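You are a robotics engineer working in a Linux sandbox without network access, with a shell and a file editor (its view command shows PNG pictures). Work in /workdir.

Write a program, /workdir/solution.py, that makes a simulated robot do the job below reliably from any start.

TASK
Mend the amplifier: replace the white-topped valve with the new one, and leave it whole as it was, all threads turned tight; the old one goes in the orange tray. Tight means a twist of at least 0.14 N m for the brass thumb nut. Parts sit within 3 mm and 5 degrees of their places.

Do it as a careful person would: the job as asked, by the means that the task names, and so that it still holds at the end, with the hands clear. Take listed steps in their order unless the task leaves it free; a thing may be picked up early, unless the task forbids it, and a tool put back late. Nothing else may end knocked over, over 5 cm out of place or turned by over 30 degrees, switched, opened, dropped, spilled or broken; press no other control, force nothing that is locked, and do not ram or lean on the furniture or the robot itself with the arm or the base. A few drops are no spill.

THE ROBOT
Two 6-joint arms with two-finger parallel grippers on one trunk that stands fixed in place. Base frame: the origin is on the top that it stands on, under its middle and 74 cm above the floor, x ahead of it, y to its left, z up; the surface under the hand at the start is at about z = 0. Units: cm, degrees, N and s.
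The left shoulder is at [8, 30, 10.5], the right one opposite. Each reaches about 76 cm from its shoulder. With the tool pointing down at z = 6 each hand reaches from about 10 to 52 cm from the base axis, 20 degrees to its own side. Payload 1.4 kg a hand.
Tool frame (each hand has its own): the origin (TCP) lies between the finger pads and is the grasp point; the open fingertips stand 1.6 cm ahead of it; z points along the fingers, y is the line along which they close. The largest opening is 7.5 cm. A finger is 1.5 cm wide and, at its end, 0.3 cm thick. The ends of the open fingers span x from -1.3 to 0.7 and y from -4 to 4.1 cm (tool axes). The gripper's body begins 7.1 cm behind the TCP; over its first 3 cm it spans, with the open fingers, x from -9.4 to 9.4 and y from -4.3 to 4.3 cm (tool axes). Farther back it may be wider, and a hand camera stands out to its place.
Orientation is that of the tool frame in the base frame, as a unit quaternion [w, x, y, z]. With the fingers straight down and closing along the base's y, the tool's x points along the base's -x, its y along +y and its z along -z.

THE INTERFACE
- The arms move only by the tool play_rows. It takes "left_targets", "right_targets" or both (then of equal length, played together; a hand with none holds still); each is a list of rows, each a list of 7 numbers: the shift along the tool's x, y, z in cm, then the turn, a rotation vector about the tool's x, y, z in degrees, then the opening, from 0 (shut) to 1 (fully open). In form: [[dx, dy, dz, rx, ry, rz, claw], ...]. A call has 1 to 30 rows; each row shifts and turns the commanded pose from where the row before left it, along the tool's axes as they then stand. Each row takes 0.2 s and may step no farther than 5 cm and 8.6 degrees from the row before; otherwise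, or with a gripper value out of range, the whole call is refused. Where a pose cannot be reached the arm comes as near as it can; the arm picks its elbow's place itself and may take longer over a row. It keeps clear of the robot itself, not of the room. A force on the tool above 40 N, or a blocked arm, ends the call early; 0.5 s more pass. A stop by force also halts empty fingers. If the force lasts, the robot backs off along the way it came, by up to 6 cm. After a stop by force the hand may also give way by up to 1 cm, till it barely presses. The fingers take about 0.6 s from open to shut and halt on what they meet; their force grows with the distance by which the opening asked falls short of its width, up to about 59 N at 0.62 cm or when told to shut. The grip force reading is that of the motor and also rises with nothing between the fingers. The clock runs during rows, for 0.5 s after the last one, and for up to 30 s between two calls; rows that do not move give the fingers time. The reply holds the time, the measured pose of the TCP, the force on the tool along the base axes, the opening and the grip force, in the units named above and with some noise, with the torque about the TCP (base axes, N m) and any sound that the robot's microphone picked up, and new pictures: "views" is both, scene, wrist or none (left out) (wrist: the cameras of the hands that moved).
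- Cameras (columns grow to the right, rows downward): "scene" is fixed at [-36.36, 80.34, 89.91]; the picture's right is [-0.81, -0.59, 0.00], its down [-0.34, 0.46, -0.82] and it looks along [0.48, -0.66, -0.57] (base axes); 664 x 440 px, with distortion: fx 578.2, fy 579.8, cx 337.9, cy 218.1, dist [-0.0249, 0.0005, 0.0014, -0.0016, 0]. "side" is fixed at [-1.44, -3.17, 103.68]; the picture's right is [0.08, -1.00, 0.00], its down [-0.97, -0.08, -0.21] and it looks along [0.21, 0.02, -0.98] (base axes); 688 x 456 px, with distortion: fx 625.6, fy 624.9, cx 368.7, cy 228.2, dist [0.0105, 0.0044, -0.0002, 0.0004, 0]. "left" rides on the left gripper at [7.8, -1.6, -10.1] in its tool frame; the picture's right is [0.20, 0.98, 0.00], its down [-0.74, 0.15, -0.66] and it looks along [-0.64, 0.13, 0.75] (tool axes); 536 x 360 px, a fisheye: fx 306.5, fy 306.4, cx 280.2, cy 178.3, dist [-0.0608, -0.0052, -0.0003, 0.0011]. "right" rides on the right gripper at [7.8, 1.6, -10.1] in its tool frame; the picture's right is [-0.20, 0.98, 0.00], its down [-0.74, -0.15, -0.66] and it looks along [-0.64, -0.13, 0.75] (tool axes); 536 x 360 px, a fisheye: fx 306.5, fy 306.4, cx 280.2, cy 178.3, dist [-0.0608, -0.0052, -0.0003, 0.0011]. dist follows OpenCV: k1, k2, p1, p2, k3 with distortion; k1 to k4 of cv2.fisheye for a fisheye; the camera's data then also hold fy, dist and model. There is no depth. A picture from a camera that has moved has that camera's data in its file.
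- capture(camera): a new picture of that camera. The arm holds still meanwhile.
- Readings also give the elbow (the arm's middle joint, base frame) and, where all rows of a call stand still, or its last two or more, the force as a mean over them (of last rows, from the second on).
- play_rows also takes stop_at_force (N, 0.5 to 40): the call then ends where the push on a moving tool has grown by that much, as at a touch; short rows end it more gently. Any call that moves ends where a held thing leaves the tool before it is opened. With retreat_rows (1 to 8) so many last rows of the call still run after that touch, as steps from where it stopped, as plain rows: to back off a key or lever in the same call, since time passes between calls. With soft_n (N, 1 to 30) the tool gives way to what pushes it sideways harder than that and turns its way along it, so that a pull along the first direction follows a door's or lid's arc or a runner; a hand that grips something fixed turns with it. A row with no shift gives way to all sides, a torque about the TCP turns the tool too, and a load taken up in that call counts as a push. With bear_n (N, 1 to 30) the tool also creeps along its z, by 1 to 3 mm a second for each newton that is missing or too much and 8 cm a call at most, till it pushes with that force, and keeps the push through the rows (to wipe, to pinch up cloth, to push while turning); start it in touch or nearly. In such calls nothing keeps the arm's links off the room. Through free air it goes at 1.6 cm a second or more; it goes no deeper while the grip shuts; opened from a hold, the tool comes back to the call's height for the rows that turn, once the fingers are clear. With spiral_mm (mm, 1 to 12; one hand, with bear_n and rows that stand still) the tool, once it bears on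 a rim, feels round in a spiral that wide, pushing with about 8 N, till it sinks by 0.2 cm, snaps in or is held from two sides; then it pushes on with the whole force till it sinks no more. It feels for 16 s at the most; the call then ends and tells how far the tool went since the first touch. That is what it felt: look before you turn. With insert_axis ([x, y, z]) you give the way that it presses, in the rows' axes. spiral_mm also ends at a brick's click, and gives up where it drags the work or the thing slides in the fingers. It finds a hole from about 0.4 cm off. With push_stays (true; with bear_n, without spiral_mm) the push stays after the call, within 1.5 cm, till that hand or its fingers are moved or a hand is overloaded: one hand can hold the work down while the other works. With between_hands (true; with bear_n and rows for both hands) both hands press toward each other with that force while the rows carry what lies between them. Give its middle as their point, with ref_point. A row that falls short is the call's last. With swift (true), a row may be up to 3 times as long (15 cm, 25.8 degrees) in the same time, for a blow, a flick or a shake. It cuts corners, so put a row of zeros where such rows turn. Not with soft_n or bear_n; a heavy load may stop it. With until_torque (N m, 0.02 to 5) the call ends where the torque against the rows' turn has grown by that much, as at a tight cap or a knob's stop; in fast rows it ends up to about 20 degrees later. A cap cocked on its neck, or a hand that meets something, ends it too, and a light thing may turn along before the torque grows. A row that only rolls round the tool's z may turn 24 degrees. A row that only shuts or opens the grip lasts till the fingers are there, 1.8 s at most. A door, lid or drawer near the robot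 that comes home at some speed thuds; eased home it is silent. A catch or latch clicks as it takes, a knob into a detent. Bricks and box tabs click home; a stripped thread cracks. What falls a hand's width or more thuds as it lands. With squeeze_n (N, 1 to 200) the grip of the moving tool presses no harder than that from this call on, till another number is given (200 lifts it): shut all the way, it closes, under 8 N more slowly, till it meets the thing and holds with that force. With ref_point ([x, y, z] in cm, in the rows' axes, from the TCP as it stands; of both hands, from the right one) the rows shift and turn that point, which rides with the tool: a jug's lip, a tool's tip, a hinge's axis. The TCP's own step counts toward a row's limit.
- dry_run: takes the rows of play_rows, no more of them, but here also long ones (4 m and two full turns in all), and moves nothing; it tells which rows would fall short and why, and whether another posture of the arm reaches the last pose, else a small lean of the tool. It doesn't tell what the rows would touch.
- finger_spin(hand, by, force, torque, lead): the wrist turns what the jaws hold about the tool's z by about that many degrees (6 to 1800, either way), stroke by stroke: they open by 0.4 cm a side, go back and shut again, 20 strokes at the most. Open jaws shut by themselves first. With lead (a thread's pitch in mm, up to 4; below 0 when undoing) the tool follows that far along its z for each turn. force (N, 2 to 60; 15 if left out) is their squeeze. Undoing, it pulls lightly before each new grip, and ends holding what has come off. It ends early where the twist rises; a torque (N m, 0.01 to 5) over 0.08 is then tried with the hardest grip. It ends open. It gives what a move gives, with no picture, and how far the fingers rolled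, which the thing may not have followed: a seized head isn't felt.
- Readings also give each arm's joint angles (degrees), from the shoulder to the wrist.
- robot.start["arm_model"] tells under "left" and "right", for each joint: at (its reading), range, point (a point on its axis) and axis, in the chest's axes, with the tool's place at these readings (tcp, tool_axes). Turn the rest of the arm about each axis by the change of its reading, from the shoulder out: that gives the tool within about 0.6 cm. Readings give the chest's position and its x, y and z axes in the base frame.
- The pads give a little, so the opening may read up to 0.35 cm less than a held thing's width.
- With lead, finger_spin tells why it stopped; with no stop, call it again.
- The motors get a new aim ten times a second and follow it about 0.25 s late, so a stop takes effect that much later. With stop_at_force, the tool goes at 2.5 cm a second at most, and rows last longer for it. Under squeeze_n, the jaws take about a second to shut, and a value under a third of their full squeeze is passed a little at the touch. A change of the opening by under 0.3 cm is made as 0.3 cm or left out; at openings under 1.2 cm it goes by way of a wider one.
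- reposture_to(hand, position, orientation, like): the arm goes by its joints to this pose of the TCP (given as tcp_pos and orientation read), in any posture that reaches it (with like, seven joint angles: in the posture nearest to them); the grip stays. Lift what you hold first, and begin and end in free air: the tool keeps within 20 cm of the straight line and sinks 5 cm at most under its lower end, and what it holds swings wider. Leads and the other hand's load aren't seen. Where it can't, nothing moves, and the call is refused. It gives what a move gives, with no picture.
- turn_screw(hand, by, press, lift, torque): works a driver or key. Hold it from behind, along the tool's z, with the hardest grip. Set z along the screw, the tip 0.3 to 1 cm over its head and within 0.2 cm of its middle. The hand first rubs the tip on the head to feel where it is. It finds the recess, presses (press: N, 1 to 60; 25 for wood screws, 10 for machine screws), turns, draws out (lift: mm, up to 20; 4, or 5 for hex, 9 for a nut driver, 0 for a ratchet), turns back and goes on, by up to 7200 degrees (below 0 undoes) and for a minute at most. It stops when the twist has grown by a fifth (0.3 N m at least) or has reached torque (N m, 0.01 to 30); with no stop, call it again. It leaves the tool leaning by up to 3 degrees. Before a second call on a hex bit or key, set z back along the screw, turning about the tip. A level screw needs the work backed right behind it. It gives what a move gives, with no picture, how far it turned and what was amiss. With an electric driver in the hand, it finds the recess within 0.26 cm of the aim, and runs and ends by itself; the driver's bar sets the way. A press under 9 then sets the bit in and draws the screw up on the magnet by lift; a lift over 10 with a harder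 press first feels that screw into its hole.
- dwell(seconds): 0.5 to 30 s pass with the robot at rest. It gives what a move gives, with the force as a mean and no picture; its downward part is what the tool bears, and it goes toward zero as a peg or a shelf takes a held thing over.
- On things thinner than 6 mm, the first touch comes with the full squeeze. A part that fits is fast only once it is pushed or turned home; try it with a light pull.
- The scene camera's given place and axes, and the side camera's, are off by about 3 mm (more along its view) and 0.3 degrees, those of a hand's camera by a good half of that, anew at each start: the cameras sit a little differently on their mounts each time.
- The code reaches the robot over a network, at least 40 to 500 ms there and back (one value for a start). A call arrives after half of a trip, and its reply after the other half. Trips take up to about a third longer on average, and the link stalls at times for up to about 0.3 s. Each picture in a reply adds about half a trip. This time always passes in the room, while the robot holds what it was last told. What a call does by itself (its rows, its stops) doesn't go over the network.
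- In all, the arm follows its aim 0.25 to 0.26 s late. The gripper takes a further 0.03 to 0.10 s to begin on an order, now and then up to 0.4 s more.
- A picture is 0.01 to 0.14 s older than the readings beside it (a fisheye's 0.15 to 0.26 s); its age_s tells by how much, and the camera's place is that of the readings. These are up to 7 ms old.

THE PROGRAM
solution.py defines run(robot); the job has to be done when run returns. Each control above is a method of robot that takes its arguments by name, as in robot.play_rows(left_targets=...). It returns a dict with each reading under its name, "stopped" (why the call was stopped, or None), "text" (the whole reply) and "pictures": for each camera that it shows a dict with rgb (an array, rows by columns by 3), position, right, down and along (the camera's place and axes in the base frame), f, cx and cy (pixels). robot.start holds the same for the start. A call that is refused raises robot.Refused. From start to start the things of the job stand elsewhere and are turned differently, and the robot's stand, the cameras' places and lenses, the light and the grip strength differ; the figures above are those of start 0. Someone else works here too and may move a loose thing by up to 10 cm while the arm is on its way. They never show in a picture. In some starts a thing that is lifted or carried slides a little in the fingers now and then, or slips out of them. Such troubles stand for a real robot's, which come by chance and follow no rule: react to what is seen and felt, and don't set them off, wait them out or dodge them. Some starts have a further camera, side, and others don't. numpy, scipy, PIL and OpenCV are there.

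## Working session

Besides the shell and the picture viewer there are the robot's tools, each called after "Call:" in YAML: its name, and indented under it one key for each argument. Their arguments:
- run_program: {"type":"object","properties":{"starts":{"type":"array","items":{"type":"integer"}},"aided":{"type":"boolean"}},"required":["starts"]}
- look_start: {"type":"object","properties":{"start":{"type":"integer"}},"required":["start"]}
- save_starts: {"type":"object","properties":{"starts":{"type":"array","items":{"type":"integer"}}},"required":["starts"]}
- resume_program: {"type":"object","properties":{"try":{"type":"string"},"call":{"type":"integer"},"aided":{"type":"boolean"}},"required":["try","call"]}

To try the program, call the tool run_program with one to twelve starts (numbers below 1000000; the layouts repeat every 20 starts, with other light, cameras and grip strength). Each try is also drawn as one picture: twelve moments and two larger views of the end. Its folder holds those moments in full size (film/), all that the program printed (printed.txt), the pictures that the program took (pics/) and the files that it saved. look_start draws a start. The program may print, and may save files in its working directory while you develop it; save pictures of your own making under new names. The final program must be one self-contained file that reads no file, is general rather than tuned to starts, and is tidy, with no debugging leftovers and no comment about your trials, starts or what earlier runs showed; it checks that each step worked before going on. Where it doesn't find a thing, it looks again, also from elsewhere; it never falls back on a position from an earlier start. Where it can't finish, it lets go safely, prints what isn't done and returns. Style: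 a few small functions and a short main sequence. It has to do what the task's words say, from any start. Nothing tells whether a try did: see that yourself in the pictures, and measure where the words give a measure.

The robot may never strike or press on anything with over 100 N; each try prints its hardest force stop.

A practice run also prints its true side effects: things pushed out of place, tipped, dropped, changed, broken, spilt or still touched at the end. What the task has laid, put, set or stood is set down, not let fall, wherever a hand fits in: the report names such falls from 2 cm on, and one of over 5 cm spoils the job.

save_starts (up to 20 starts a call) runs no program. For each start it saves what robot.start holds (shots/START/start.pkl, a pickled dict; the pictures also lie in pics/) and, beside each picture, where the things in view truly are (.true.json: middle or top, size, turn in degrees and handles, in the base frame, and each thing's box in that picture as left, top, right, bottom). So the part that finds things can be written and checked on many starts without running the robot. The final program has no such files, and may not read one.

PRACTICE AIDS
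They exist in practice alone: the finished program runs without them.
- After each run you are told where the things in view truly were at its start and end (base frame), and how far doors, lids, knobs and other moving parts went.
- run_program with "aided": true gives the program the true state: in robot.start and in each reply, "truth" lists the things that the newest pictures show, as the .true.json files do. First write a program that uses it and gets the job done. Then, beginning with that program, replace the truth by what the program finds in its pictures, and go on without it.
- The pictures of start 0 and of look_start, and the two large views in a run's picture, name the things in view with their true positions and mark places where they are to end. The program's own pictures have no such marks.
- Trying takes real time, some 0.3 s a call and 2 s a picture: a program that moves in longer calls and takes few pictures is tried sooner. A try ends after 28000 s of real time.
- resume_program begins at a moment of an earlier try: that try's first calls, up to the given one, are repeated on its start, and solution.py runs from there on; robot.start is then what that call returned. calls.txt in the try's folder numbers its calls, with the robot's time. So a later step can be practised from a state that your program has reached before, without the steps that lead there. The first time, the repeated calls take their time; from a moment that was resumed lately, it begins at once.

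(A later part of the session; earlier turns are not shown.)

```bash
cd /workdir; cat src/c_vision.py src/d_kin.py
```

```text
# ---------------------------------------------------------------- seeing

GAMMA = 2.0


class Belief:
    """The joint Gaussian estimate of all errors, in blocks of six numbers."""

    def __init__(self):
        self.mean, self.cov = np.zeros(0), np.zeros((0, 0))

    def add(self, sigma):
        block = np.arange(6) + len(self.mean)
        self.mean, self.cov = np.pad(self.mean, (0, 6)), np.pad(self.cov, (0, 6))
        self.forget(block, sigma)
        return block

    def forget(self, block, sigma, keep=0.0):
        """Keep only a share of what is known of a block; the rest is drawn anew with this spread."""
        keep = np.broadcast_to(keep, 6)
        self.mean[block] *= keep
        self.cov[block] *= keep[:, None]
        self.cov[:, block] *= keep
        self.loosen(block, sigma * np.sqrt(1 - keep ** 2))

    def loosen(self, block, sigma):
        self.cov[block, block] += np.square(sigma) + 1e-8


class Thing:
    """A rigid thing, placed in the base frame or on a parent (another thing or a hand)."""

    def __init__(self, name, solids, belief):
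        self.name, self.solids, self.belief = name, solids, belief
        self.block, self.local, self.parent = belief.add(np.zeros(6)), None, None

    def put(self, local, sigma=np.zeros(6), parent=None):
        self.local, self.parent = local, parent
        self.belief.forget(self.block, sigma)

    def move_to(self, parent, sigma):
        """From now on the thing rides on this parent."""
        self.put(inv(parent.pose()) @ self.pose() if parent else self.pose(), sigma, parent)

    def relative(self, x=None):
        error = (self.belief.mean if x is None else x)[self.block]
        return self.local @ pose(error[:3], error[3:])

    def pose(self, x=None):
        return self.parent.pose(x) @ self.relative(x) if self.parent else self.relative(x)

    def blocks(self):
        return [*self.block, *(self.parent.blocks() if self.parent else [])]


def tones(rgb):
    """Brightness, redness and yellowness on a log scale, where differences do not depend on light and cast."""
    r, g, b = np.moveaxis(np.log(np.asarray(rgb, np.float32) + 14), -1, 0)
    return np.stack([(r + g + b) * 0.1, r - g, g - b], -1)


def sample(image, uv):
    flat = uv.reshape(len(uv), -1, 2).astype(np.float32)
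    values = cv2.remap(image, flat, None, cv2.INTER_LINEAR, borderMode=cv2.BORDER_REPLICATE)
    return values.reshape(uv.shape[:-1] + image.shape[2:])


class View:
    """A picture, its lens and the camera (a Thing) that took it."""

    def __init__(self, picture, camera):
        self.rgb = cv2.GaussianBlur(np.asarray(picture["rgb"], np.float32), (0, 0), 0.6)
        self.tones = tones(self.rgb)
        self.light = cv2.GaussianBlur((np.asarray(picture["rgb"], np.float32) / 255) ** GAMMA, (0, 0), 0.6)
        self.size = np.array(self.rgb.shape[1::-1])
        self.focal = np.array([picture["f"], picture.get("fy", picture["f"])])
        self.middle = np.array([picture["cx"], picture["cy"]])
        self.dist = np.asarray(picture.get("dist", np.zeros(5)), float)
        self.fisheye = picture.get("model") == "fisheye"
        self.camera = camera

    def pixels(self, points):
        """Pixels of points given in the camera's frame."""
        k, flat = self.dist, points[..., :2]
        if self.fisheye:
            t = np.arctan2(norm(flat), points[..., 2])[..., None]
            xy = unit(flat) * t * np.polyval([*k[3::-1], 1], np.minimum(t * t, 3))
        else:
            xy = flat / np.maximum(points[..., 2:], 1e-3)
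            r = np.minimum(np.sum(xy * xy, -1, keepdims=True), 2)
            xy = xy * (np.polyval([k[4], k[1], k[0], 1], r) + 2 * (xy @ k[[3, 2]])[..., None]) + r * k[[3, 2]]
        return xy * self.focal + self.middle

    def rays(self, uv):
        K = np.array([[self.focal[0], 0, self.middle[0]], [0, self.focal[1], self.middle[1]], [0, 0, 1]])
        undistort = cv2.fisheye.undistortPoints if self.fisheye else cv2.undistortPoints
        xy = undistort(np.asarray(uv, float).reshape(-1, 1, 2), K, self.dist)[:, 0]
        return unit(np.c_[xy, np.ones(len(xy))])

    def shows(self, uv, border=4):
        inside = ((uv > border) & (uv < self.size - 1 - border)).all(-1)
        return inside & (norm((uv - self.middle) / self.focal) < 0.93)


def first_hits(view, things, uv):
    """For each pixel the nearest solid (None for the table) and its distance."""
    rays, eye = view.rays(uv), view.camera.pose()
    solids, depths = [None], [np.full(len(rays), 1e4)]
    for thing in things:
        C = inv(thing.pose()) @ eye
        local = rays @ C[:3, :3].T
        for solid in (s for s in thing.solids if s.colour):
            solids.append(solid)
            depths.append(solid.depth(C[:3, 3], local))
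    return np.array(solids, object)[np.argmin(depths, 0)], np.min(depths, 0)


class Outline:
    """The visible outline of some things in a view, with the change of colour expected across it."""

    def __init__(self, view, things, scene):
        self.view, self.things = view, things
        rows = []
        for k, thing in enumerate(things):
            C = inv(view.camera.pose()) @ thing.pose()
            eye = inv(C)[:3, 3]
            for solid in (s for s in thing.solids if s.seen):
                points, along = solid.outline(eye, 4 * norm(solid.centre - eye) / view.focal[0])
                uv = view.pixels(apply(C, np.stack([points, points + along * 0.01, points * 0.99 + solid.centre * 0.01])))
                out = unit(uv[1] - uv[0])[:, ::-1] * [1, -1]
                out *= np.sign(np.sum(out * (uv[0] - uv[2]), 1))[:, None]
                rows.append((points, uv[0], out, np.full(len(out), k), np.full(len(out), solid), norm(points - eye)))
        points, uv, out, owner, solid, depth = map(np.concatenate, zip(*rows))
        keep = view.shows(uv)
        hit, far = first_hits(view, scene, np.clip(np.vstack([uv - out * 0.7, uv + out * 2]), 0, view.size))
        (inner, outer), far = hit.reshape(2, -1), far[len(uv):]
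        inside = np.array([s.colour for s in solid])
        outside = np.array([s.colour if s else "table" for s in outer])
        keep &= (inner == solid) & (inside != outside) & (far > depth - 1)
        self.points, self.out, self.owner, self.solid = points[keep], out[keep], owner[keep], solid[keep]
        self.jump = (tones([COLOURS[c] for c in inside]) - tones([COLOURS[c] for c in outside]))[keep]
        self.shiny = ((inside == "metal") | (outside == "metal"))[keep]

    def pixels(self, x=None):
        to_camera = inv(self.view.camera.pose(x))
        T = np.array([to_camera @ thing.pose(x) for thing in self.things])[self.owner]
        return self.view.pixels(np.einsum("nij,nj->ni", T[:, :3, :3], self.points) + T[:, :3, 3])

    def jacobian(self, x, free):
        uv = self.pixels(x)
        return uv, np.stack([self.pixels(x + 1e-3 * step) - uv for step in np.eye(len(x))[free]], -1) * 1e3

    def agreement(self, image, uv, gap):
        """How well (0 to 1) the colours to both sides of the pixels uv[..., point, :] fit the outline."""
        seen = sample(image, uv - self.out * gap) - sample(image, uv + self.out * gap)
        size = np.maximum(norm(self.jump), 0.1)
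        along = np.sum(seen * self.jump, -1) / size
        fit = along * np.abs(along) / (norm(seen) + 1e-6) / size
        return np.clip(np.where(self.shiny, np.maximum(fit, np.minimum(norm(seen) * 3, 0.5)), fit) * 1.4, 0, 1)

    def edges(self, uv, reach):
        """The offset in pixels from each point to the fitting edge nearby, and the trust in it."""
        offsets = np.arange(-reach - 0.5, reach + 0.6, 0.5)
        line = uv + offsets[:, None, None] * self.out
        slope = norm(sample(self.view.light, line + self.out * 0.7) - sample(self.view.light, line - self.out * 0.7))
        before, here, after = slope[:-2], slope[1:-1], slope[2:]
        trust = self.agreement(self.view.tones, line[1:-1], 1.6) * here / (here + 0.012) * (here >= before) * (here > after)
        best = (trust * here ** 0.3 * np.exp(-(offsets[1:-1, None] / reach) ** 2)).argmax(0), np.arange(len(uv))
        peak = 0.25 * (after - before)[best] / np.maximum((2 * here - before - after)[best], 1e-3)
        return offsets[1:-1][best[0]] + np.clip(peak, -0.25, 0.25), trust[best]


def search(outline, belief, free, rounds=7, tries=500):
    """Move the estimate to where the outline fits best, by ever narrower random draws from the prior."""
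    uv, J = outline.jacobian(belief.mean, free)
    root = np.linalg.cholesky(belief.cov[np.ix_(free, free)] + 1e-9 * np.eye(len(free)))
    _, gain, modes = np.linalg.svd(J.reshape(-1, len(free)) @ root / np.sqrt(len(uv)), full_matrices=False)
    basis = root @ modes[gain > 1].T
    if gain[0] < 1.5:
        return
    moves, gain = (J @ basis).reshape(-1, basis.shape[1]).T, gain[gain > 1]
    rng, elite = np.random.default_rng(0), np.zeros((1, len(gain)))
    for spread in np.geomspace(1.3 * gain[0], 0.8, rounds):
        blur = np.clip(spread / 3, 1, 4)
        draws = elite[rng.integers(len(elite), size=tries)] + rng.normal(size=(tries, len(gain))) * np.minimum(spread / gain, 1.3)
        draws = np.vstack([elite, draws])
        image = cv2.GaussianBlur(outline.view.tones, (0, 0), blur * 0.7)
        score = outline.agreement(image, uv + (draws @ moves).reshape(len(draws), -1, 2), 1.5 * blur).mean(1)
        elite = draws[np.argsort(0.002 * np.sum(draws ** 2, 1) - score)[:12]]
    belief.mean[free] += basis @ elite[0]


def fit(view, things, scene, belief):
    """Update the belief from one view. Returns for each thing the share of its outline found, and its length."""
    outline = Outline(view, things, scene)
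    free = np.unique(view.camera.blocks() + [i for thing in things for i in thing.blocks()])
    prior, P = belief.mean.copy(), belief.cov[:, free]
    if len(outline.owner) >= 8:
        search(outline, belief, free)
    for reach, tolerance, renew in ((4, 2.0, True), (2.5, 1.0, False), (2, 0.6, True)):
        outline = Outline(view, things, scene) if renew else outline
        if len(outline.owner) < 8:
            belief.mean = prior
            return [(0.0, 0)] * len(things)
        uv, J = outline.jacobian(belief.mean, free)
        H = np.einsum("ni,nik->nk", outline.out, J)
        miss, trust = outline.edges(uv, reach)
        wanted = miss + H @ (belief.mean - prior)[free]
        for _ in range(5):
            weighted = H.T * trust / (1 + (miss / tolerance) ** 2) ** 2
            gain = P @ inv(np.eye(len(free)) + weighted @ H @ P[free])
            belief.mean = prior + gain @ weighted @ wanted
            miss = wanted - H @ (belief.mean - prior)[free]
    shrink = gain @ weighted @ H @ P.T
    belief.cov = belief.cov - (shrink + shrink.T) / 2
    found = (np.abs(miss) < 1) & (trust > 0.2)
    view.last = outline, miss, trust  # DEV
    return [(found[outline.owner == k].sum() / max(1, n), n) for k, n in enumerate(np.bincount(outline.owner, minlength=len(things)))]


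# ---------------------------------------------------------------- the arms

JOINTS = [0, 1, 3, 4, 5, 6]


class Chain:
    """Kinematics of an arm; all methods take many postures or poses at once."""

    def __init__(self, start, side):
        model = start["arm_model"][side]
        chest = pose(start["chest position"], np.transpose(start["chest axes"]))
        self.at = np.array(model["at"])[JOINTS]
        self.low, self.high = np.array(model["range"])[JOINTS].T
        self.points = apply(chest, np.array(model["point"])[JOINTS])
        self.axes = unit(np.array(model["axis"])[JOINTS] @ chest[:3, :3].T)
        self.home = chest @ pose(model["tcp"], Rotation.from_matrix(np.transpose(model["tool_axes"])).as_matrix())
        self.twists = np.zeros((6, 4, 4))
        self.twists[:, :3, :3] = np.cross(np.eye(3), self.axes[:, None])
        self.twists[:, :3, 3] = np.cross(self.points, self.axes)
        self.wrist = self.points[5] + self.axes[5] * ((self.points[4] - self.points[5]) @ self.axes[5])

    def turn(self, joint, angle):
        a, twist = np.radians(angle)[..., None, None], self.twists[joint]
        return np.eye(4) + np.sin(a) * twist + (1 - np.cos(a)) * (twist @ twist)

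    def links(self, q):
        """The displacement of each link from the posture of the model."""
        turns = self.turn(slice(None), q - self.at)
        return list(itertools.accumulate(np.moveaxis(turns, -3, 0), np.matmul))

    def tool(self, q):
        return self.links(q)[5] @ self.home

    def solve(self, T):
        """Joint angles for tool poses, whatever the joints' ranges; nan where the arm is too short."""
        p, (swing, pitch, _, _, yaw, roll) = self.points, self.axes
        G = T @ inv(self.home)
        d0 = angle_about(swing, self.wrist - p[0], (G @ [*self.wrist, 1])[..., :3] - p[0])
        G = self.turn(0, -d0) @ G
        pointing, rest = G[..., :3, :3] @ roll, angle_about(yaw, pitch, roll)
        d4 = np.sign(rest) * np.degrees(np.arccos(np.clip(pointing @ pitch, -1, 1))) - rest
        total = angle_about(pitch, self.turn(4, d4)[..., :3, :3] @ roll, pointing)
        hand = self.turn(3, total) @ self.turn(4, d4)
        d5 = angle_about(roll, yaw, (inv(hand) @ G)[..., :3, :3] @ yaw)
        reach = (G @ inv(hand @ self.turn(5, d5)) @ [*p[3], 1])[..., :3] - p[1]
        upper, fore = p[2] - p[1], p[3] - p[2]
        cosine = (norm(reach) ** 2 - upper @ upper - fore @ fore) / (2 * norm(upper) * norm(fore))
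        d2 = np.degrees(np.arccos(np.where(np.abs(cosine) < 1, cosine, np.nan))) - angle_about(pitch, upper, fore)
        d1 = angle_about(pitch, upper + self.turn(2, d2)[..., :3, :3] @ fore, reach)
        return self.at + np.stack([d0, d1, d2, total - d1 - d2, d4, d5], -1)

    def room(self, q):
        """Degrees left to the nearest end of a joint."""
        return np.nan_to_num(np.minimum(q - self.low, self.high - q).min(-1), nan=-99)

    def balls(self, q):
        """Balls that fill the arm from its foot to its wrist; the first seven are the foot and the upper arm."""
        p, links = self.points, self.links(q)
        across = unit(np.cross(p[3] - p[2], self.axes[1]))
        spots = [(0, p[0] - UP * 2, 5.5)] + [(1, p[1] + (p[2] - p[1]) * t, 5 - t * (t < 1)) for t in np.linspace(0, 1, 6)]
        spots += [(2, p[2] + (p[3] - p[2]) * t + across * 6 * (1 - t), 4) for t in np.linspace(0, 1, 6)]
        spots += [(3, self.wrist + unit(p[4] - self.wrist) * 6, 4)]
        centres = np.stack([(links[k] @ [*point, 1])[..., :3] for k, point, _ in spots], -2)
        return centres, np.array([radius for _, _, radius in spots])
```

```bash
cd /workdir; cat src/e_arm.py src/f_world.py
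```

```text
OPEN = 7.5
FRICTION = np.array([0.3, 0.45, 0.5, 0.45, 0.5, 0.3])
PLAY = np.full(6, 0.15)
REST = np.array([15.0, -20.0, 75.0, 75.0, 90.0, 0.0])
MAST = np.array([(0, 0, 2, 5.4), (0, 0, 7.5, 4.8)] + [(0.5 - 0.36 * h, 0, 7.3 + h, 3.2) for h in range(4, 50, 3)])


def tool_pose(reading, side):
    return pose(reading[side + "_tcp_pos"], Rotation.from_quat(np.roll(reading[side + "_orientation"], -1)).as_matrix())


def camera_pose(picture):
    axes = np.transpose([picture["right"], picture["down"], picture["along"]])
    return pose(picture["position"], Rotation.from_matrix(axes).as_matrix())


def gaps(a, a_radii, b, b_radii):
    """The least gap between two sets of balls."""
    squares = np.sum(a * a, -1)[..., None] + np.sum(b * b, -1)[..., None, :] - 2 * a @ np.swapaxes(b, -1, -2)
    return (np.sqrt(np.abs(squares)) - a_radii[:, None] - b_radii).min((-1, -2))


class Arm:
    """An arm with its hand and camera. Poses are true ones; joint angles are as the motors read them."""

    def __init__(self, world, side):
        start, belief = world.robot.start, world.belief
        self.world, self.side, self.chain = world, side, Chain(start, side)
        self.offset, self.play = belief.add(np.array([1.2, 1.2, 1.2, 2, 2, 2])), belief.add(PLAY)
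        self.foot, self.camera, self.hand = (Thing(name, [], belief) for name in ("foot", "camera", "hand"))
        self.foot.put(pose(self.chain.points[0]), [0.7, 0.7, 0.5, 0.4, 0.4, 0.1])
        self.camera.put(inv(tool_pose(start, side)) @ camera_pose(start["pictures"][side]), np.full(6, 0.18), self)
        self.hand.put(np.eye(4), parent=self)
        self.command, self.bias, self.opening = tool_pose(start, side), np.zeros(6), OPEN
        self.aim = self.joints = self.chain.solve(self.command)
        self.held, self.adrift = None, False
        self.update()

    def read(self, name):
        return np.asarray(self.world.reading[f"{self.side}_{name}"], float)

    def update(self):
        """Take in a new reading; what was known of the joints' play fades as they move."""
        before, self.joints = self.joints, self.chain.solve(tool_pose(self.world.reading, self.side))
        self.world.belief.forget(self.play, PLAY, 0.98 * np.exp(-np.abs(self.joints - before).max() / 40))
        self.hand.solids = hand_solids(round(float(self.read("gripper_width")), 1))

    def blocks(self):
        return [*self.offset, *self.play, *self.foot.block]

    def pose(self, x=None):
        return self.tool(x=x)

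    def tool(self, q=None, x=None):
        x = self.world.belief.mean if x is None else x
        q = self.joints if q is None else q
        return self.foot.pose(x) @ inv(self.foot.local) @ self.chain.tool(q + x[self.offset] + x[self.play])

    def solve(self, T):
        x = self.world.belief.mean
        return self.chain.solve(self.foot.local @ inv(self.foot.pose()) @ T) - x[self.offset] - x[self.play]

    def clearance(self, q, width=None, load=None, ignore=()):
        """For each posture the least gap to the room and the robot. `load` is a thing and its pose in the hand."""
        load = load or (self.held and (self.held, self.held.relative()))
        balls = hand_balls(self.read("gripper_width") if width is None else width, self.camera.local[1, 3])
        if load:
            balls = np.vstack([balls, np.c_[apply(load[1], load[0].balls[:, :3]), load[0].balls[:, 3]]])
            ignore = [*ignore, load[0]]
        T = self.tool(q)
        hand, radii = balls[:, :3] @ T[:, :3, :3].transpose(0, 2, 1) + T[:, None, :3, 3], balls[:, 3]
        limbs, sizes = self.chain.balls(q)
        moving = np.concatenate([hand, limbs[:, 9:]], 1), np.r_[radii, sizes[9:]]
        fixed = np.vstack([MAST, self.world.other(self).filled()])
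        return np.minimum.reduce([(self.world.distance(moving[0], ignore) - moving[1]).min(1),
                                  gaps(hand, radii, limbs[:, :7], sizes[:7]), gaps(*moving, fixed[:, :3], fixed[:, 3])])

    def filled(self):
        """Balls that fill this arm as it stands."""
        balls = hand_balls(self.read("gripper_width"), self.camera.local[1, 3])
        return np.vstack([np.column_stack(self.chain.balls(self.joints)), np.c_[apply(self.tool(), balls[:, :3]), balls[:, 3] + 1]])

    def margin(self, T, **circumstances):
        """For tool poses: the clearance, or a negative number where the joints do not reach."""
        q = self.solve(np.reshape(T, (-1, 4, 4)))
        margin = np.minimum(self.chain.room(q) - 1.5, 30) / 2
        if (margin > 0).any():
            margin[margin > 0] = np.minimum(margin[margin > 0] + 0.2, self.clearance(q[margin > 0], **circumstances))
        return margin.reshape(np.shape(T)[:-2])

    def route(self, goal, wanted):
        """Postures that lead to the goal, keeping the wanted clearance away from the ends (RRT-connect)."""
        start, rng = self.joints, np.random.default_rng(0)
        ends = np.array([start, goal])
        slack = self.clearance(ends) - 0.1

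        def free(a, b):
            q = np.linspace(a, b, int(np.abs(b - a).max() / 1.5) + 2)
            needed = np.minimum(wanted, (slack + 0.06 * np.abs(q[:, None] - ends).max(-1)).min(1))
            return all((self.clearance(q[k::4]) >= needed[k::4]).all() for k in range(min(4, len(q))))

        trees = [[[start]], [[goal]]]
        for k in range(1200):
            tree, other = trees[k % 2], trees[1 - k % 2]
            path = tree[rng.integers(len(tree))]
            if k:
                step = rng.normal(size=6) * [12, 8, 8, 10, 12, 20] + (REST - path[-1]) * [0, 0.4, 0.6, 0.3, 0.3, 0]
                new = np.clip(path[-1] + step * rng.uniform(0.1, 1.3), self.chain.low + 2, self.chain.high - 2)
                if abs(new[4] - 90) > 70 or not free(path[-1], new):
                    continue
                path = path + [new]
                tree.append(path)
            back = min(other, key=lambda p: norm(p[-1] - path[-1]) * rng.uniform(1, 1.5))
            if free(path[-1], back[-1]):
                path = (path + back[::-1])[::1 - 2 * (k % 2)]
                short = [0]
                while short[-1] < len(path) - 1:
                    i = short[-1]
                    short.append(next(j for j in range(len(path) - 1, i, -1) if j == i + 1 or free(path[i], path[j])))
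                return [path[i] for i in short]
        return None

    def run_rows(self, postures, **options):
        """Send postures as rows, ahead of each joint by its friction. Returns False if the robot ended them early."""
        self.regain_command()
        last, commands = self.joints, []
        ahead = self.chain.solve(self.command) - self.bias - last
        for q in postures:
            ahead = np.clip(ahead + 4 * (q - last), -FRICTION, FRICTION)
            commands.append(q + self.bias + ahead)
            self.aim = last = q
        poses = self.chain.tool(np.clip(commands, self.chain.low, self.chain.high))
        poses = np.vstack([between(a, b, 4.9, 25 if "swift" in options else 8.55) for a, b in zip([self.command, *poses], poses)])
        for first in range(0, len(poses), 30):
            part = poses[first:first + 30]
            steps = inv(np.array([self.command, *part[:-1]])) @ part
            rows = np.c_[steps[:, :3, 3], rotvec(steps), np.full(len(steps), self.opening / OPEN)]
            reply = self.world.call("play_rows", **{self.side + "_targets": rows.tolist()}, **options)
            self.command = part[-1]
            if reply["stopped"] or "out of reach" in reply["text"]:
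                self.aim, self.adrift = self.joints, True
                return False
        return True

    def regain_command(self):
        """After a stop the robot's commanded pose is unknown: set it to the measured one."""
        if self.adrift:
            self.command, self.adrift = tool_pose(self.world.reading, self.side), False
            self.world.call("reposture_to", hand=self.side, position=self.read("tcp_pos").tolist(),
                            orientation=self.read("orientation").tolist(), like=self.read("joint angles").tolist())

    def travel(self, goal):
        """Go to a posture on a way that is clear of everything."""
        path = self.route(goal, 2.0) or self.route(goal, 0.8)
        if path is None:
            raise Failed(f"no free way for the {self.side} arm")
        dense = np.vstack([np.linspace(a, b, 60) for a, b in zip(path, path[1:])])
        steps = inv(self.tool(dense[:-1])) @ self.tool(dense[1:])
        cost = np.r_[0, np.cumsum(np.maximum(norm(steps[:, :3, 3]) / 2.5, norm(rotvec(steps)) / 8) + 1e-6)]
        n = int(cost[-1]) + 3
        pace = np.cumsum(np.minimum(np.minimum(np.arange(n) + 1, n - np.arange(n)) / 3, 1))
        rows = np.transpose([np.interp(pace / pace[-1] * cost[-1], cost, joint) for joint in dense.T])
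        if not self.run_rows([*rows, goal]):
            raise Failed(f"the {self.side} arm was stopped on its way")

    def slide(self, T, step=0.6, **options):
        """Move the tool straight to a pose."""
        postures = self.solve(between(self.tool(), T, step, 4))
        if self.chain.room(postures).min() < -2:
            raise Failed(f"the {self.side} arm does not reach")
        return self.run_rows(postures, **options)

    def settle(self, T, point=(0, 0, 1), within=0.08, tries=6):
        """Bring a point of the tool exactly to where it lies at a nearby pose, learning the joints' sag."""
        for _ in range(tries):
            if not self.slide(T):
                raise Failed(f"the {self.side} arm was stopped")
            miss = apply(self.tool(), point) - apply(T, point)
            if norm(miss * [1, 1, 0.6]) < within:
                break
            self.bias = np.clip(self.bias + 0.5 * (self.aim - self.joints), -1.2, 1.2)
        return miss

    def jaws(self, opening, squeeze=200):
        self.opening = opening
        self.world.call("play_rows", **{self.side + "_targets": [[0] * 6 + [opening / OPEN]]}, squeeze_n=squeeze)
        return float(self.read("gripper_width"))

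    def view(self):
        return View(self.world.call("capture", camera=self.side)["pictures"][self.side], self.camera)

    def look(self, *things):
        return self.world.match(self.view(), things)


# ---------------------------------------------------------------- the room

class World:
    """The robot, its last reading and what is known of the things around it."""

    def __init__(self, robot):
        self.robot, self.reading, self.belief = robot, dict(robot.start), Belief()
        self.things, self.clutter = [], None
        self.amplifier = self.add("amplifier", amplifier_solids())
        self.tray, self.holder = self.add("tray", tray_solids()), self.add("valve holder", holder_solids())
        self.guard = self.add("guard", guard_solids(), width=5.2, squeeze=25, ends=[(x, 0, 0) for x in STUDS],
                              balls=[(x, y, -0.7, 0.7) for x in np.linspace(-10.5, 10.5, 15) for y in (-2, 2)])
        self.nuts = [self.add("thumb nut", nut_solids(), False, width=2.1, squeeze=25, balls=[(0, 0, 0.75, 1.1)]) for _ in STUDS]
        balls = [(0, 0, 0.9, 1)] + [(0, 0, z, 1.5) for z in (2.4, 3.8, 5.2, 6.7, 8.1)]
        *self.valves, self.spare = (self.add("valve", valve_solids(), width=2.8, squeeze=25, balls=balls) for _ in range(4))
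        self.arms = [Arm(self, "left"), Arm(self, "right")]

    def add(self, name, solids, has_front=True, width=0.0, squeeze=0.0, ends=((0, 0, 0),), balls=()):
        """A new thing, with its width and the force at which it is gripped, the points at which it is fitted and its bulk."""
        thing = Thing(name, solids, self.belief)
        thing.width, thing.squeeze, thing.ends, thing.balls = width, squeeze, np.array(ends), np.array(balls, float)
        thing.freedom = np.array([1, 1, 1, 1, 1, has_front], float)
        self.things.append(thing)
        return thing

    def call(self, control, **arguments):
        reply = getattr(self.robot, control)(**arguments)
        self.reading.update(reply)
        for arm in self.arms:
            arm.update()
        self.trace(control, arguments, reply)  # DEV
        return reply

    def other(self, arm):
        return self.arms[arm is self.arms[0]]

    def placed(self):
        return [thing for thing in self.things if thing.local is not None]

    def scene(self):
        return self.placed() + [arm.hand for arm in self.arms]

    def match(self, view, things):
        """Fit things to a view. Returns those that it shows near their supposed places; the others change nothing."""
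        things, saved = list(things), (self.belief.mean, self.belief.cov)
        while things:
            self.belief.mean = saved[0].copy()
            shares, lengths = np.transpose(fit(view, things, self.scene(), self.belief))
            self.note(view, things, shares, lengths)  # DEV
            if shares[lengths >= 10].min(initial=1) > 0.45:
                return list(itertools.compress(things, lengths >= 10))
            self.belief.mean, self.belief.cov = saved
            things.pop(np.argmin(shares + (lengths < 10)))
        return []

    def assembly(self):
        return [self.amplifier] + [thing for thing in self.placed() if thing.parent is self.amplifier]

    def confirm(self, arm, thing):
        """Look at a thing again, together with the amplifier."""
        self.belief.loosen(self.amplifier.block, FLAT * 0.02)
        if thing.parent in self.arms:
            self.belief.loosen(thing.block, thing.freedom * [0.05, 0.05, 0.05, 0.7, 0.7, 0.7])
        if thing not in arm.look(*{*self.assembly(), thing}):
            raise Failed(f"the {thing.name} is not where it was")

    def distance(self, points, ignore=()):
        """How far points are from the table, the clutter and the things."""
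        flat = points.reshape(-1, 3)
        least = flat[:, 2] + (2 if "table" in ignore else 0)
        for thing in self.placed():
            if thing not in ignore:
                local = apply(inv(thing.pose()), flat)
                close = np.flatnonzero(np.einsum("ij,ij->i", local, local) < 28 ** 2)
                for solid in (s for s in thing.solids if s.hard and len(close)):
                    near = close[norm(local[close] - solid.centre) < solid.radius + 7]
                    least[near] = np.minimum(least[near], solid.distance(local[near]))
        return least.reshape(points.shape[:-1])
```

```bash
cd /workdir; cat src/h_handle.py src/i_nuts.py dev/x0.py dev/x1.py dev/x1full.py
```

```text
# ---------------------------------------------------------------- handling things

PAD = np.array([-0.2, 0.0, 1.0])
FLAT = np.array([1.0, 1.0, 0.0, 0.0, 0.0, 3.0])
AROUND = np.arange(0, 360, 15)


def grip_at(point, yaw, tilt):
    """The tool from above with its pads at a point, its camera towards `yaw` and lowered by `tilt`."""
    return pose(point, (0, 0, yaw)) @ pose(r=(180, 0, 0)) @ pose(r=(0, -tilt, 0)) @ pose(-PAD)


def backed(T, distance):
    return T @ pose((0, 0, -distance))


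def best(margins, liking=0.0, what="a way"):
    """The index of the choice with the most room, counting room only up to a comfortable amount."""
    if not np.size(margins) or np.max(margins) <= 0:
        raise Failed(f"no room for {what}")
    score = np.where(margins > 0, -2 * np.exp(-np.maximum(margins, 0)) + liking, -np.inf)
    return np.unravel_index(score.argmax(), score.shape)


def ease(arm, T):
    """A small liking for tool poses at which the joints are far from their ends."""
    q = np.nan_to_num(arm.solve(T))
    return np.minimum(arm.chain.room(q), 10) / 50 - norm((q - REST) / [500, 500, 500, 900, 300, 500])


def clamp(arm, thing):
    """Shut the fingers on a thing and check its width."""
    if abs(arm.jaws(0, thing.squeeze) - thing.width + 0.15) > 0.4:
        arm.jaws(thing.width + 1.4)
        raise Failed(f"the fingers missed the {thing.name}")


def reach(arm, thing, grip, above):
    """Put the open fingers round a thing by way of a pose near it, looking at it twice. Both poses are in its frame."""
    arm.opening = thing.width + 1.4
    arm.travel(arm.solve(thing.pose() @ above))
    for T in ((between(above, grip)[[0, -1]]), [grip]):
        arm.world.confirm(arm, thing)
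        arm.settle(thing.pose() @ T[-1], within=0.12)


def take(arm, thing):
    clamp(arm, thing)
    thing.move_to(arm, thing.freedom * [0.15, 0.15, 0.15, 2, 2, 2])
    arm.held = thing


def let_go(arm, parent=None):
    thing, arm.held = arm.held, None
    thing.move_to(parent, thing.freedom * [0.2, 0.2, 0.2, 3, 3, 3])
    arm.jaws(thing.width + 1.4)


def holding(arm, T):
    """The tool pose that brings the held thing to a pose."""
    return T @ inv(arm.held.relative())


def set_down(arm, place):
    """Set the held thing on the table."""
    thing = arm.held
    arm.travel(arm.solve(holding(arm, raised(place, 2))))
    arm.world.confirm(arm, thing)
    arm.settle(holding(arm, raised(place, 0.6)), within=0.2)
    arm.slide(holding(arm, raised(place, -0.15)), 0.25)
    let_go(arm)
    arm.slide(raised(arm.tool(), 3))
    thing.put(pose([*thing.pose()[:2, 3], place[2, 3]], place[:3, :3]), thing.freedom * FLAT * 0.3)
    arm.world.confirm(arm, thing)


def line_up(arm, seat, eyes, within=0.07):
    """Bring the held thing to a pose on the amplifier, as the cameras see both."""
    world, thing = arm.world, arm.held
    for _ in range(4):
        for eye in eyes:
            eye.look(*world.assembly(), thing)
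        world.confirm(arm, thing)
        goal = world.amplifier.pose() @ seat
        error = inv(goal) @ thing.pose()
        world.say("   line up", error[:3, 3], rotvec(error))  # DEV
        if norm(error[:3, 3] * [1, 1, 0.4]) < within and norm(rotvec(error)) < 1:
            break
        arm.settle(holding(arm, goal), thing.relative()[:3, 3], within * 0.8, 8)


def lower_onto(arm, seat, rim, sink, eyes=()):
    """Lower the held thing over its seat until it has gone in below the height `rim`, at which it would be stopped."""
    world, thing = arm.world, arm.held
    for attempt in range(14):
        aside = pose(r=(0, 0, 137.5 * attempt))[:3, 0] * 0.06 * np.sqrt(max(0, attempt - 2))
        line_up(arm, pose(aside) @ raised(seat, rim + 0.25), eyes)
        arm.slide(holding(arm, world.amplifier.pose() @ pose(aside) @ raised(seat, rim - sink)), 0.15)
        world.confirm(arm, thing)
        error = inv(world.amplifier.pose() @ seat) @ thing.pose()
        world.say(" lowered", error[:3, 3], rotvec(error), arm.read("force"))  # DEV
        if apply(error, thing.ends)[:, 2].max() < rim - 0.25:
            return
        arm.slide(raised(arm.tool(), rim + 0.35 - apply(error, thing.ends)[:, 2].min()), 0.25)
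    raise Failed(f"the {thing.name} does not go in")


# ---------------------------------------------------------------- the thumb nuts

PITCH, THREAD = 0.1, 0.6
NUT_GRIP = np.array([0.0, 0.0, 0.95])


def stroke_poses(arm, nut):
    """The longest reachable row of grips round a nut, counterclockwise, in the nut's frame."""
    tilts, yaws = np.arange(0, 19, 3), np.arange(0, 720, 8)
    grips = np.array([[grip_at(NUT_GRIP, yaw, tilt) for yaw in yaws] for tilt in tilts])
    fine = arm.margin(nut.pose() @ grips[:, :45], width=nut.width + 1.4, ignore=[nut, arm.world.guard]) > 0.2
    runs = [(k, run[0]) for k in range(len(tilts)) for run in ndimage.find_objects(ndimage.label(np.tile(fine[k], 2))[0])]
    k, run = max(runs, key=lambda r: r[1].stop - r[1].start - r[0], default=(0, slice(0)))
    return grips[k, run]


def swing_to(arm, nut, grips):
    """Turn the open fingers round the nut to the first of the grips, and measure how high the nut stands."""
    here = np.argmin(norm(rotvec(inv(arm.tool()) @ nut.pose() @ grips)))
    arm.jaws(nut.width + 1.4)
    arm.run_rows(arm.solve(raised(nut.pose(), 0.1) @ grips[[*range(here, 0, -2), 0]]), swift=True)
    arm.world.belief.loosen(nut.block, UP.tolist() * np.array(0.15) @ np.eye(3, 6))
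    arm.world.confirm(arm, nut)
    arm.settle(nut.pose() @ grips[0], within=0.17)
    return nut.relative()[2, 3] - GUARD_Z


def stroke(arm, nut, grips, rise):
    clamp(arm, nut)
    arm.run_rows([arm.solve(raised(nut.pose(), rise * k / len(grips)) @ grips[k]) for k in range(1, len(grips))])


def down(p,yaw,tilt=0): return pose(p,(0,0,yaw))@pose(r=(180,0,0))@pose(r=(0,tilt,0))
def from_truth(w):
    g=truth(w,'valve amplifier')[0]
    w.amplifier.put(pose([*g['centre'][:2],0],[0,0,g['yaw']])@pose((0,-3.2,0)),FLAT*.1)
    w.guard.put(pose((0,0,GUARD_Z)),FLAT*.04,w.amplifier)
    for n,x in zip(w.nuts,STUDS): n.put(pose((x,0,GUARD_Z)),[.02,.02,.02,0,0,0],w.amplifier)
    for n,x in zip(w.valves,SOCKETS): n.put(pose((x,0,SEAT_Z),(0,0,-90)),parent=w.amplifier)
    w.valves[1].solids=valve_solids('white')
    for t,name in ((w.tray,'orange tray'),(w.holder,'valve holder')):
        for g in truth(w,name): t.put(pose([*g['centre'][:2],0],[0,0,g['yaw']]),FLAT*.3)
def viewpoint(arm,target,dist,direction,rng=np.random.default_rng(1)):
    d=unit(unit(direction)+rng.normal(size=(400,3))*.25); roll=rng.uniform(0,360,400); T=[]
    for a,r in zip(d,roll):
        x=unit(np.cross(a,[1,.3,0])); T.append(pose(target-a*dist,np.c_[x,np.cross(a,x),a])@pose(r=(0,0,r))@pose(r=(-12,0,0))@inv(arm.camera.relative()))
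    T=np.array(T); m=arm.margin(T); q=arm.solve(T)
    return q[np.argmax(np.where(m>2.5,d@unit(direction)-norm(q-arm.joints)/1000,-9+m))]
def calibrate(w,arm):
    s=1 if arm.side=='right' else -1
    for d in ((0,0,-1),(.6,.5*s,-1),(-.4,.4*s,-1)):
        arm.travel(viewpoint(arm,apply(w.amplifier.pose(),(0,2,10)),28,d)); arm.look(w.amplifier,w.guard,*w.nuts)
    P(arm.side,w.belief.mean[arm.offset],w.belief.mean[arm.foot.block],w.belief.mean[arm.camera.block])
def rel(w,arm,tag=''):
    T=inv(w.amplifier.pose())@arm.tool()
    P(tag,'#%d t %.0f'%(NCALL[0],w.reading['time']),'tcp',T[:3,3],'yaw %.1f'%heading(T[:3,0]),'q3 %.1f'%arm.joints[3],'F',arm.read('force'),'M',arm.read('moment'),'w',arm.read('gripper_width'),arm.read('grasp_force'))
def begin(robot):
    w=World(robot); from_truth(w)
    for a in w.arms:
        P(fit(View(robot.start['pictures'][a.side],a.camera),[a.hand],[a.hand],w.belief),w.belief.mean[a.camera.block])
    for a in w.arms: a.slide(pose((-8,0,2))@a.tool(),2); a.travel(REST)
    L,R=w.arms; calibrate(w,L); L.travel(REST); calibrate(w,R); checkpoint(w,'cal')
    return w
def unscrew(w,a,nut,spot):
    G=np.array([grip_at(NUT_GRIP,y,t) for y in AROUND for t in (12,18)]); N=nut.pose()
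    k,=best(a.margin(raised(N,2.2)@G,width=3.5,ignore=[nut]),ease(a,raised(N,2.2)@G)); g=G[k]
    reach(a,nut,g,raised(g,1.9))
    for i in range(30):
        grips=stroke_poses(a,nut); h=swing_to(a,nut,grips); P('stroke',len(grips),'h %.2f'%h,w.reading['time'])
        stroke(a,nut,grips,.06)
        if h>.5: 
            if 'last' in locals(): break
            last=1
    grips=stroke_poses(a,nut); stroke(a,nut,grips,swing_to(a,nut,grips)*0)
    swing_to(a,nut,grips[len(grips)//2:]); a.settle(nut.pose()@g); take(a,nut); a.slide(raised(a.tool(),1.4),.3); w.confirm(a,nut); P('lifted',nut.pose()[2,3])
    S=np.array([pose(spot,(0,0,y)) for y in AROUND]); T=holding(a,S); k,=best(a.margin(T,ignore=['table']),ease(a,T)); set_down(a,S[k]); tshow(w,'brass thumb nut'); P(nut.pose()[:3,3])
def run(robot):
    w=resumed(robot); L,R=w.arms; A=w.amplifier; w.valves[1].solids=valve_solids('white'); R.travel(REST)
    v=w.valves[1]; G=np.array([grip_at((0,0,7),y,t) for y in AROUND for t in (10,15,20)]); T=v.pose()@G
    k,=best(np.minimum(R.margin(T,width=4.2,ignore=[v]),R.margin(raised(T,4),width=4.2,ignore=[v])),ease(R,T)+G[:,0,0]*1.5); P(heading(G[k][:3,0]))
    L.travel(viewpoint(L,apply(A.pose(),(0,0,6)),22,A.pose()[:3,:3]@[.7,.6,-.35])); L.look(*w.assembly())
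    reach(R,v,G[k],raised(G[k],4)); take(R,v); z=R.tool()
    for i in range(14):
        R.slide(raised(z,.3*i+.3),.15); rel(w,R,'pull'); L.view(); P([(t['centre'],t['tilt']) for n in('valve amplifier','white-topped valve') for t in truth(w,n)])
        if R.tool()[2,3]-z[2,3]>2: break
    R.slide(raised(z,3.5)); w.confirm(R,v); L.look(*w.assembly(),v); checkpoint(w,'pulled')
    for i in range(3):
        lower_onto(R,pose((0,0,SEAT_Z),(0,0,-90)),1.4,.7,[L] if i<2 else []); z=R.tool()
        for j in range(8):
            R.slide(raised(z,-.3*j-.3),.15); rel(w,R,'push'); L.view(); tshow(w,'white-topped valve')
            if R.read('force')[2]>25: break
        R.slide(raised(z,3),.15)
def run(robot):
    w=begin(robot); L,R=w.arms; A=w.amplifier
    unscrew(w,R,w.nuts[1],(25,-24,0)); R.travel(REST)
    unscrew(w,L,w.nuts[0],(24,18,0)); L.travel(REST); checkpoint(w,'nuts')
    g=w.guard; G=np.array([grip_at((0,0,-.7),y,t) for y in (0,180) for t in (10,15,20)]); T=raised(g.pose(),3.5)@G
    k,=best(R.margin(T,width=6.6,ignore=[g]),ease(R,T)); reach(R,g,G[k],raised(G[k],2.5)); take(R,g); rel(w,R); R.slide(raised(R.tool(),3.3),.3); rel(w,R); w.confirm(R,g); tshow(w,'valve guard')
    L.travel(viewpoint(L,apply(A.pose(),(-5,0,14)),22,A.pose()[:3,:3]@[.6,.6,-.7]))
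    for i in range(3):
        lower_onto(R,pose((0,0,GUARD_Z)),1.4,.6,[L] if i<2 else []); tshow(w,'valve guard'); R.slide(raised(R.tool(),2.5),.3)
    L.travel(REST)
    set_down(R,pose((13,-2,1.4),(0,0,-89))); checkpoint(w,'guard')
    v=w.valves[1]; G=np.array([grip_at((0,0,7),y,t) for y in AROUND for t in (10,15,20)]); T=v.pose()@G
    k,=best(np.minimum(R.margin(T,width=4.2,ignore=[v]),R.margin(raised(T,4),width=4.2,ignore=[v])),ease(R,T)+G[:,0,0]*.5); P(heading(G[k][:3,0]))
    L.travel(viewpoint(L,apply(A.pose(),(0,0,6)),20,A.pose()[:3,:3]@[.6,.6,-.6])); L.look(*w.assembly())
    reach(R,v,G[k],raised(G[k],4)); take(R,v); z=R.tool()
    for i in range(14):
        R.slide(raised(z,.3*i+.3),.15); rel(w,R,'pull'); L.view(); P([(t['centre'],t['tilt']) for n in('valve amplifier','white-topped valve') for t in truth(w,n)])
        if R.tool()[2,3]-z[2,3]>2: break
    R.slide(raised(z,3.5)); w.confirm(R,v); L.look(*w.assembly(),v); checkpoint(w,'pulled')
    for i in range(3):
        lower_onto(R,pose((0,0,SEAT_Z),(0,0,-90)),1.4,.7,[L] if i<2 else []); z=R.tool()
        for j in range(8):
            R.slide(raised(z,-.3*j-.3),.15); rel(w,R,'push'); L.view(); tshow(w,'white-topped valve')
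            if R.read('force')[2]>25: break
        R.slide(raised(z,3),.15)
```

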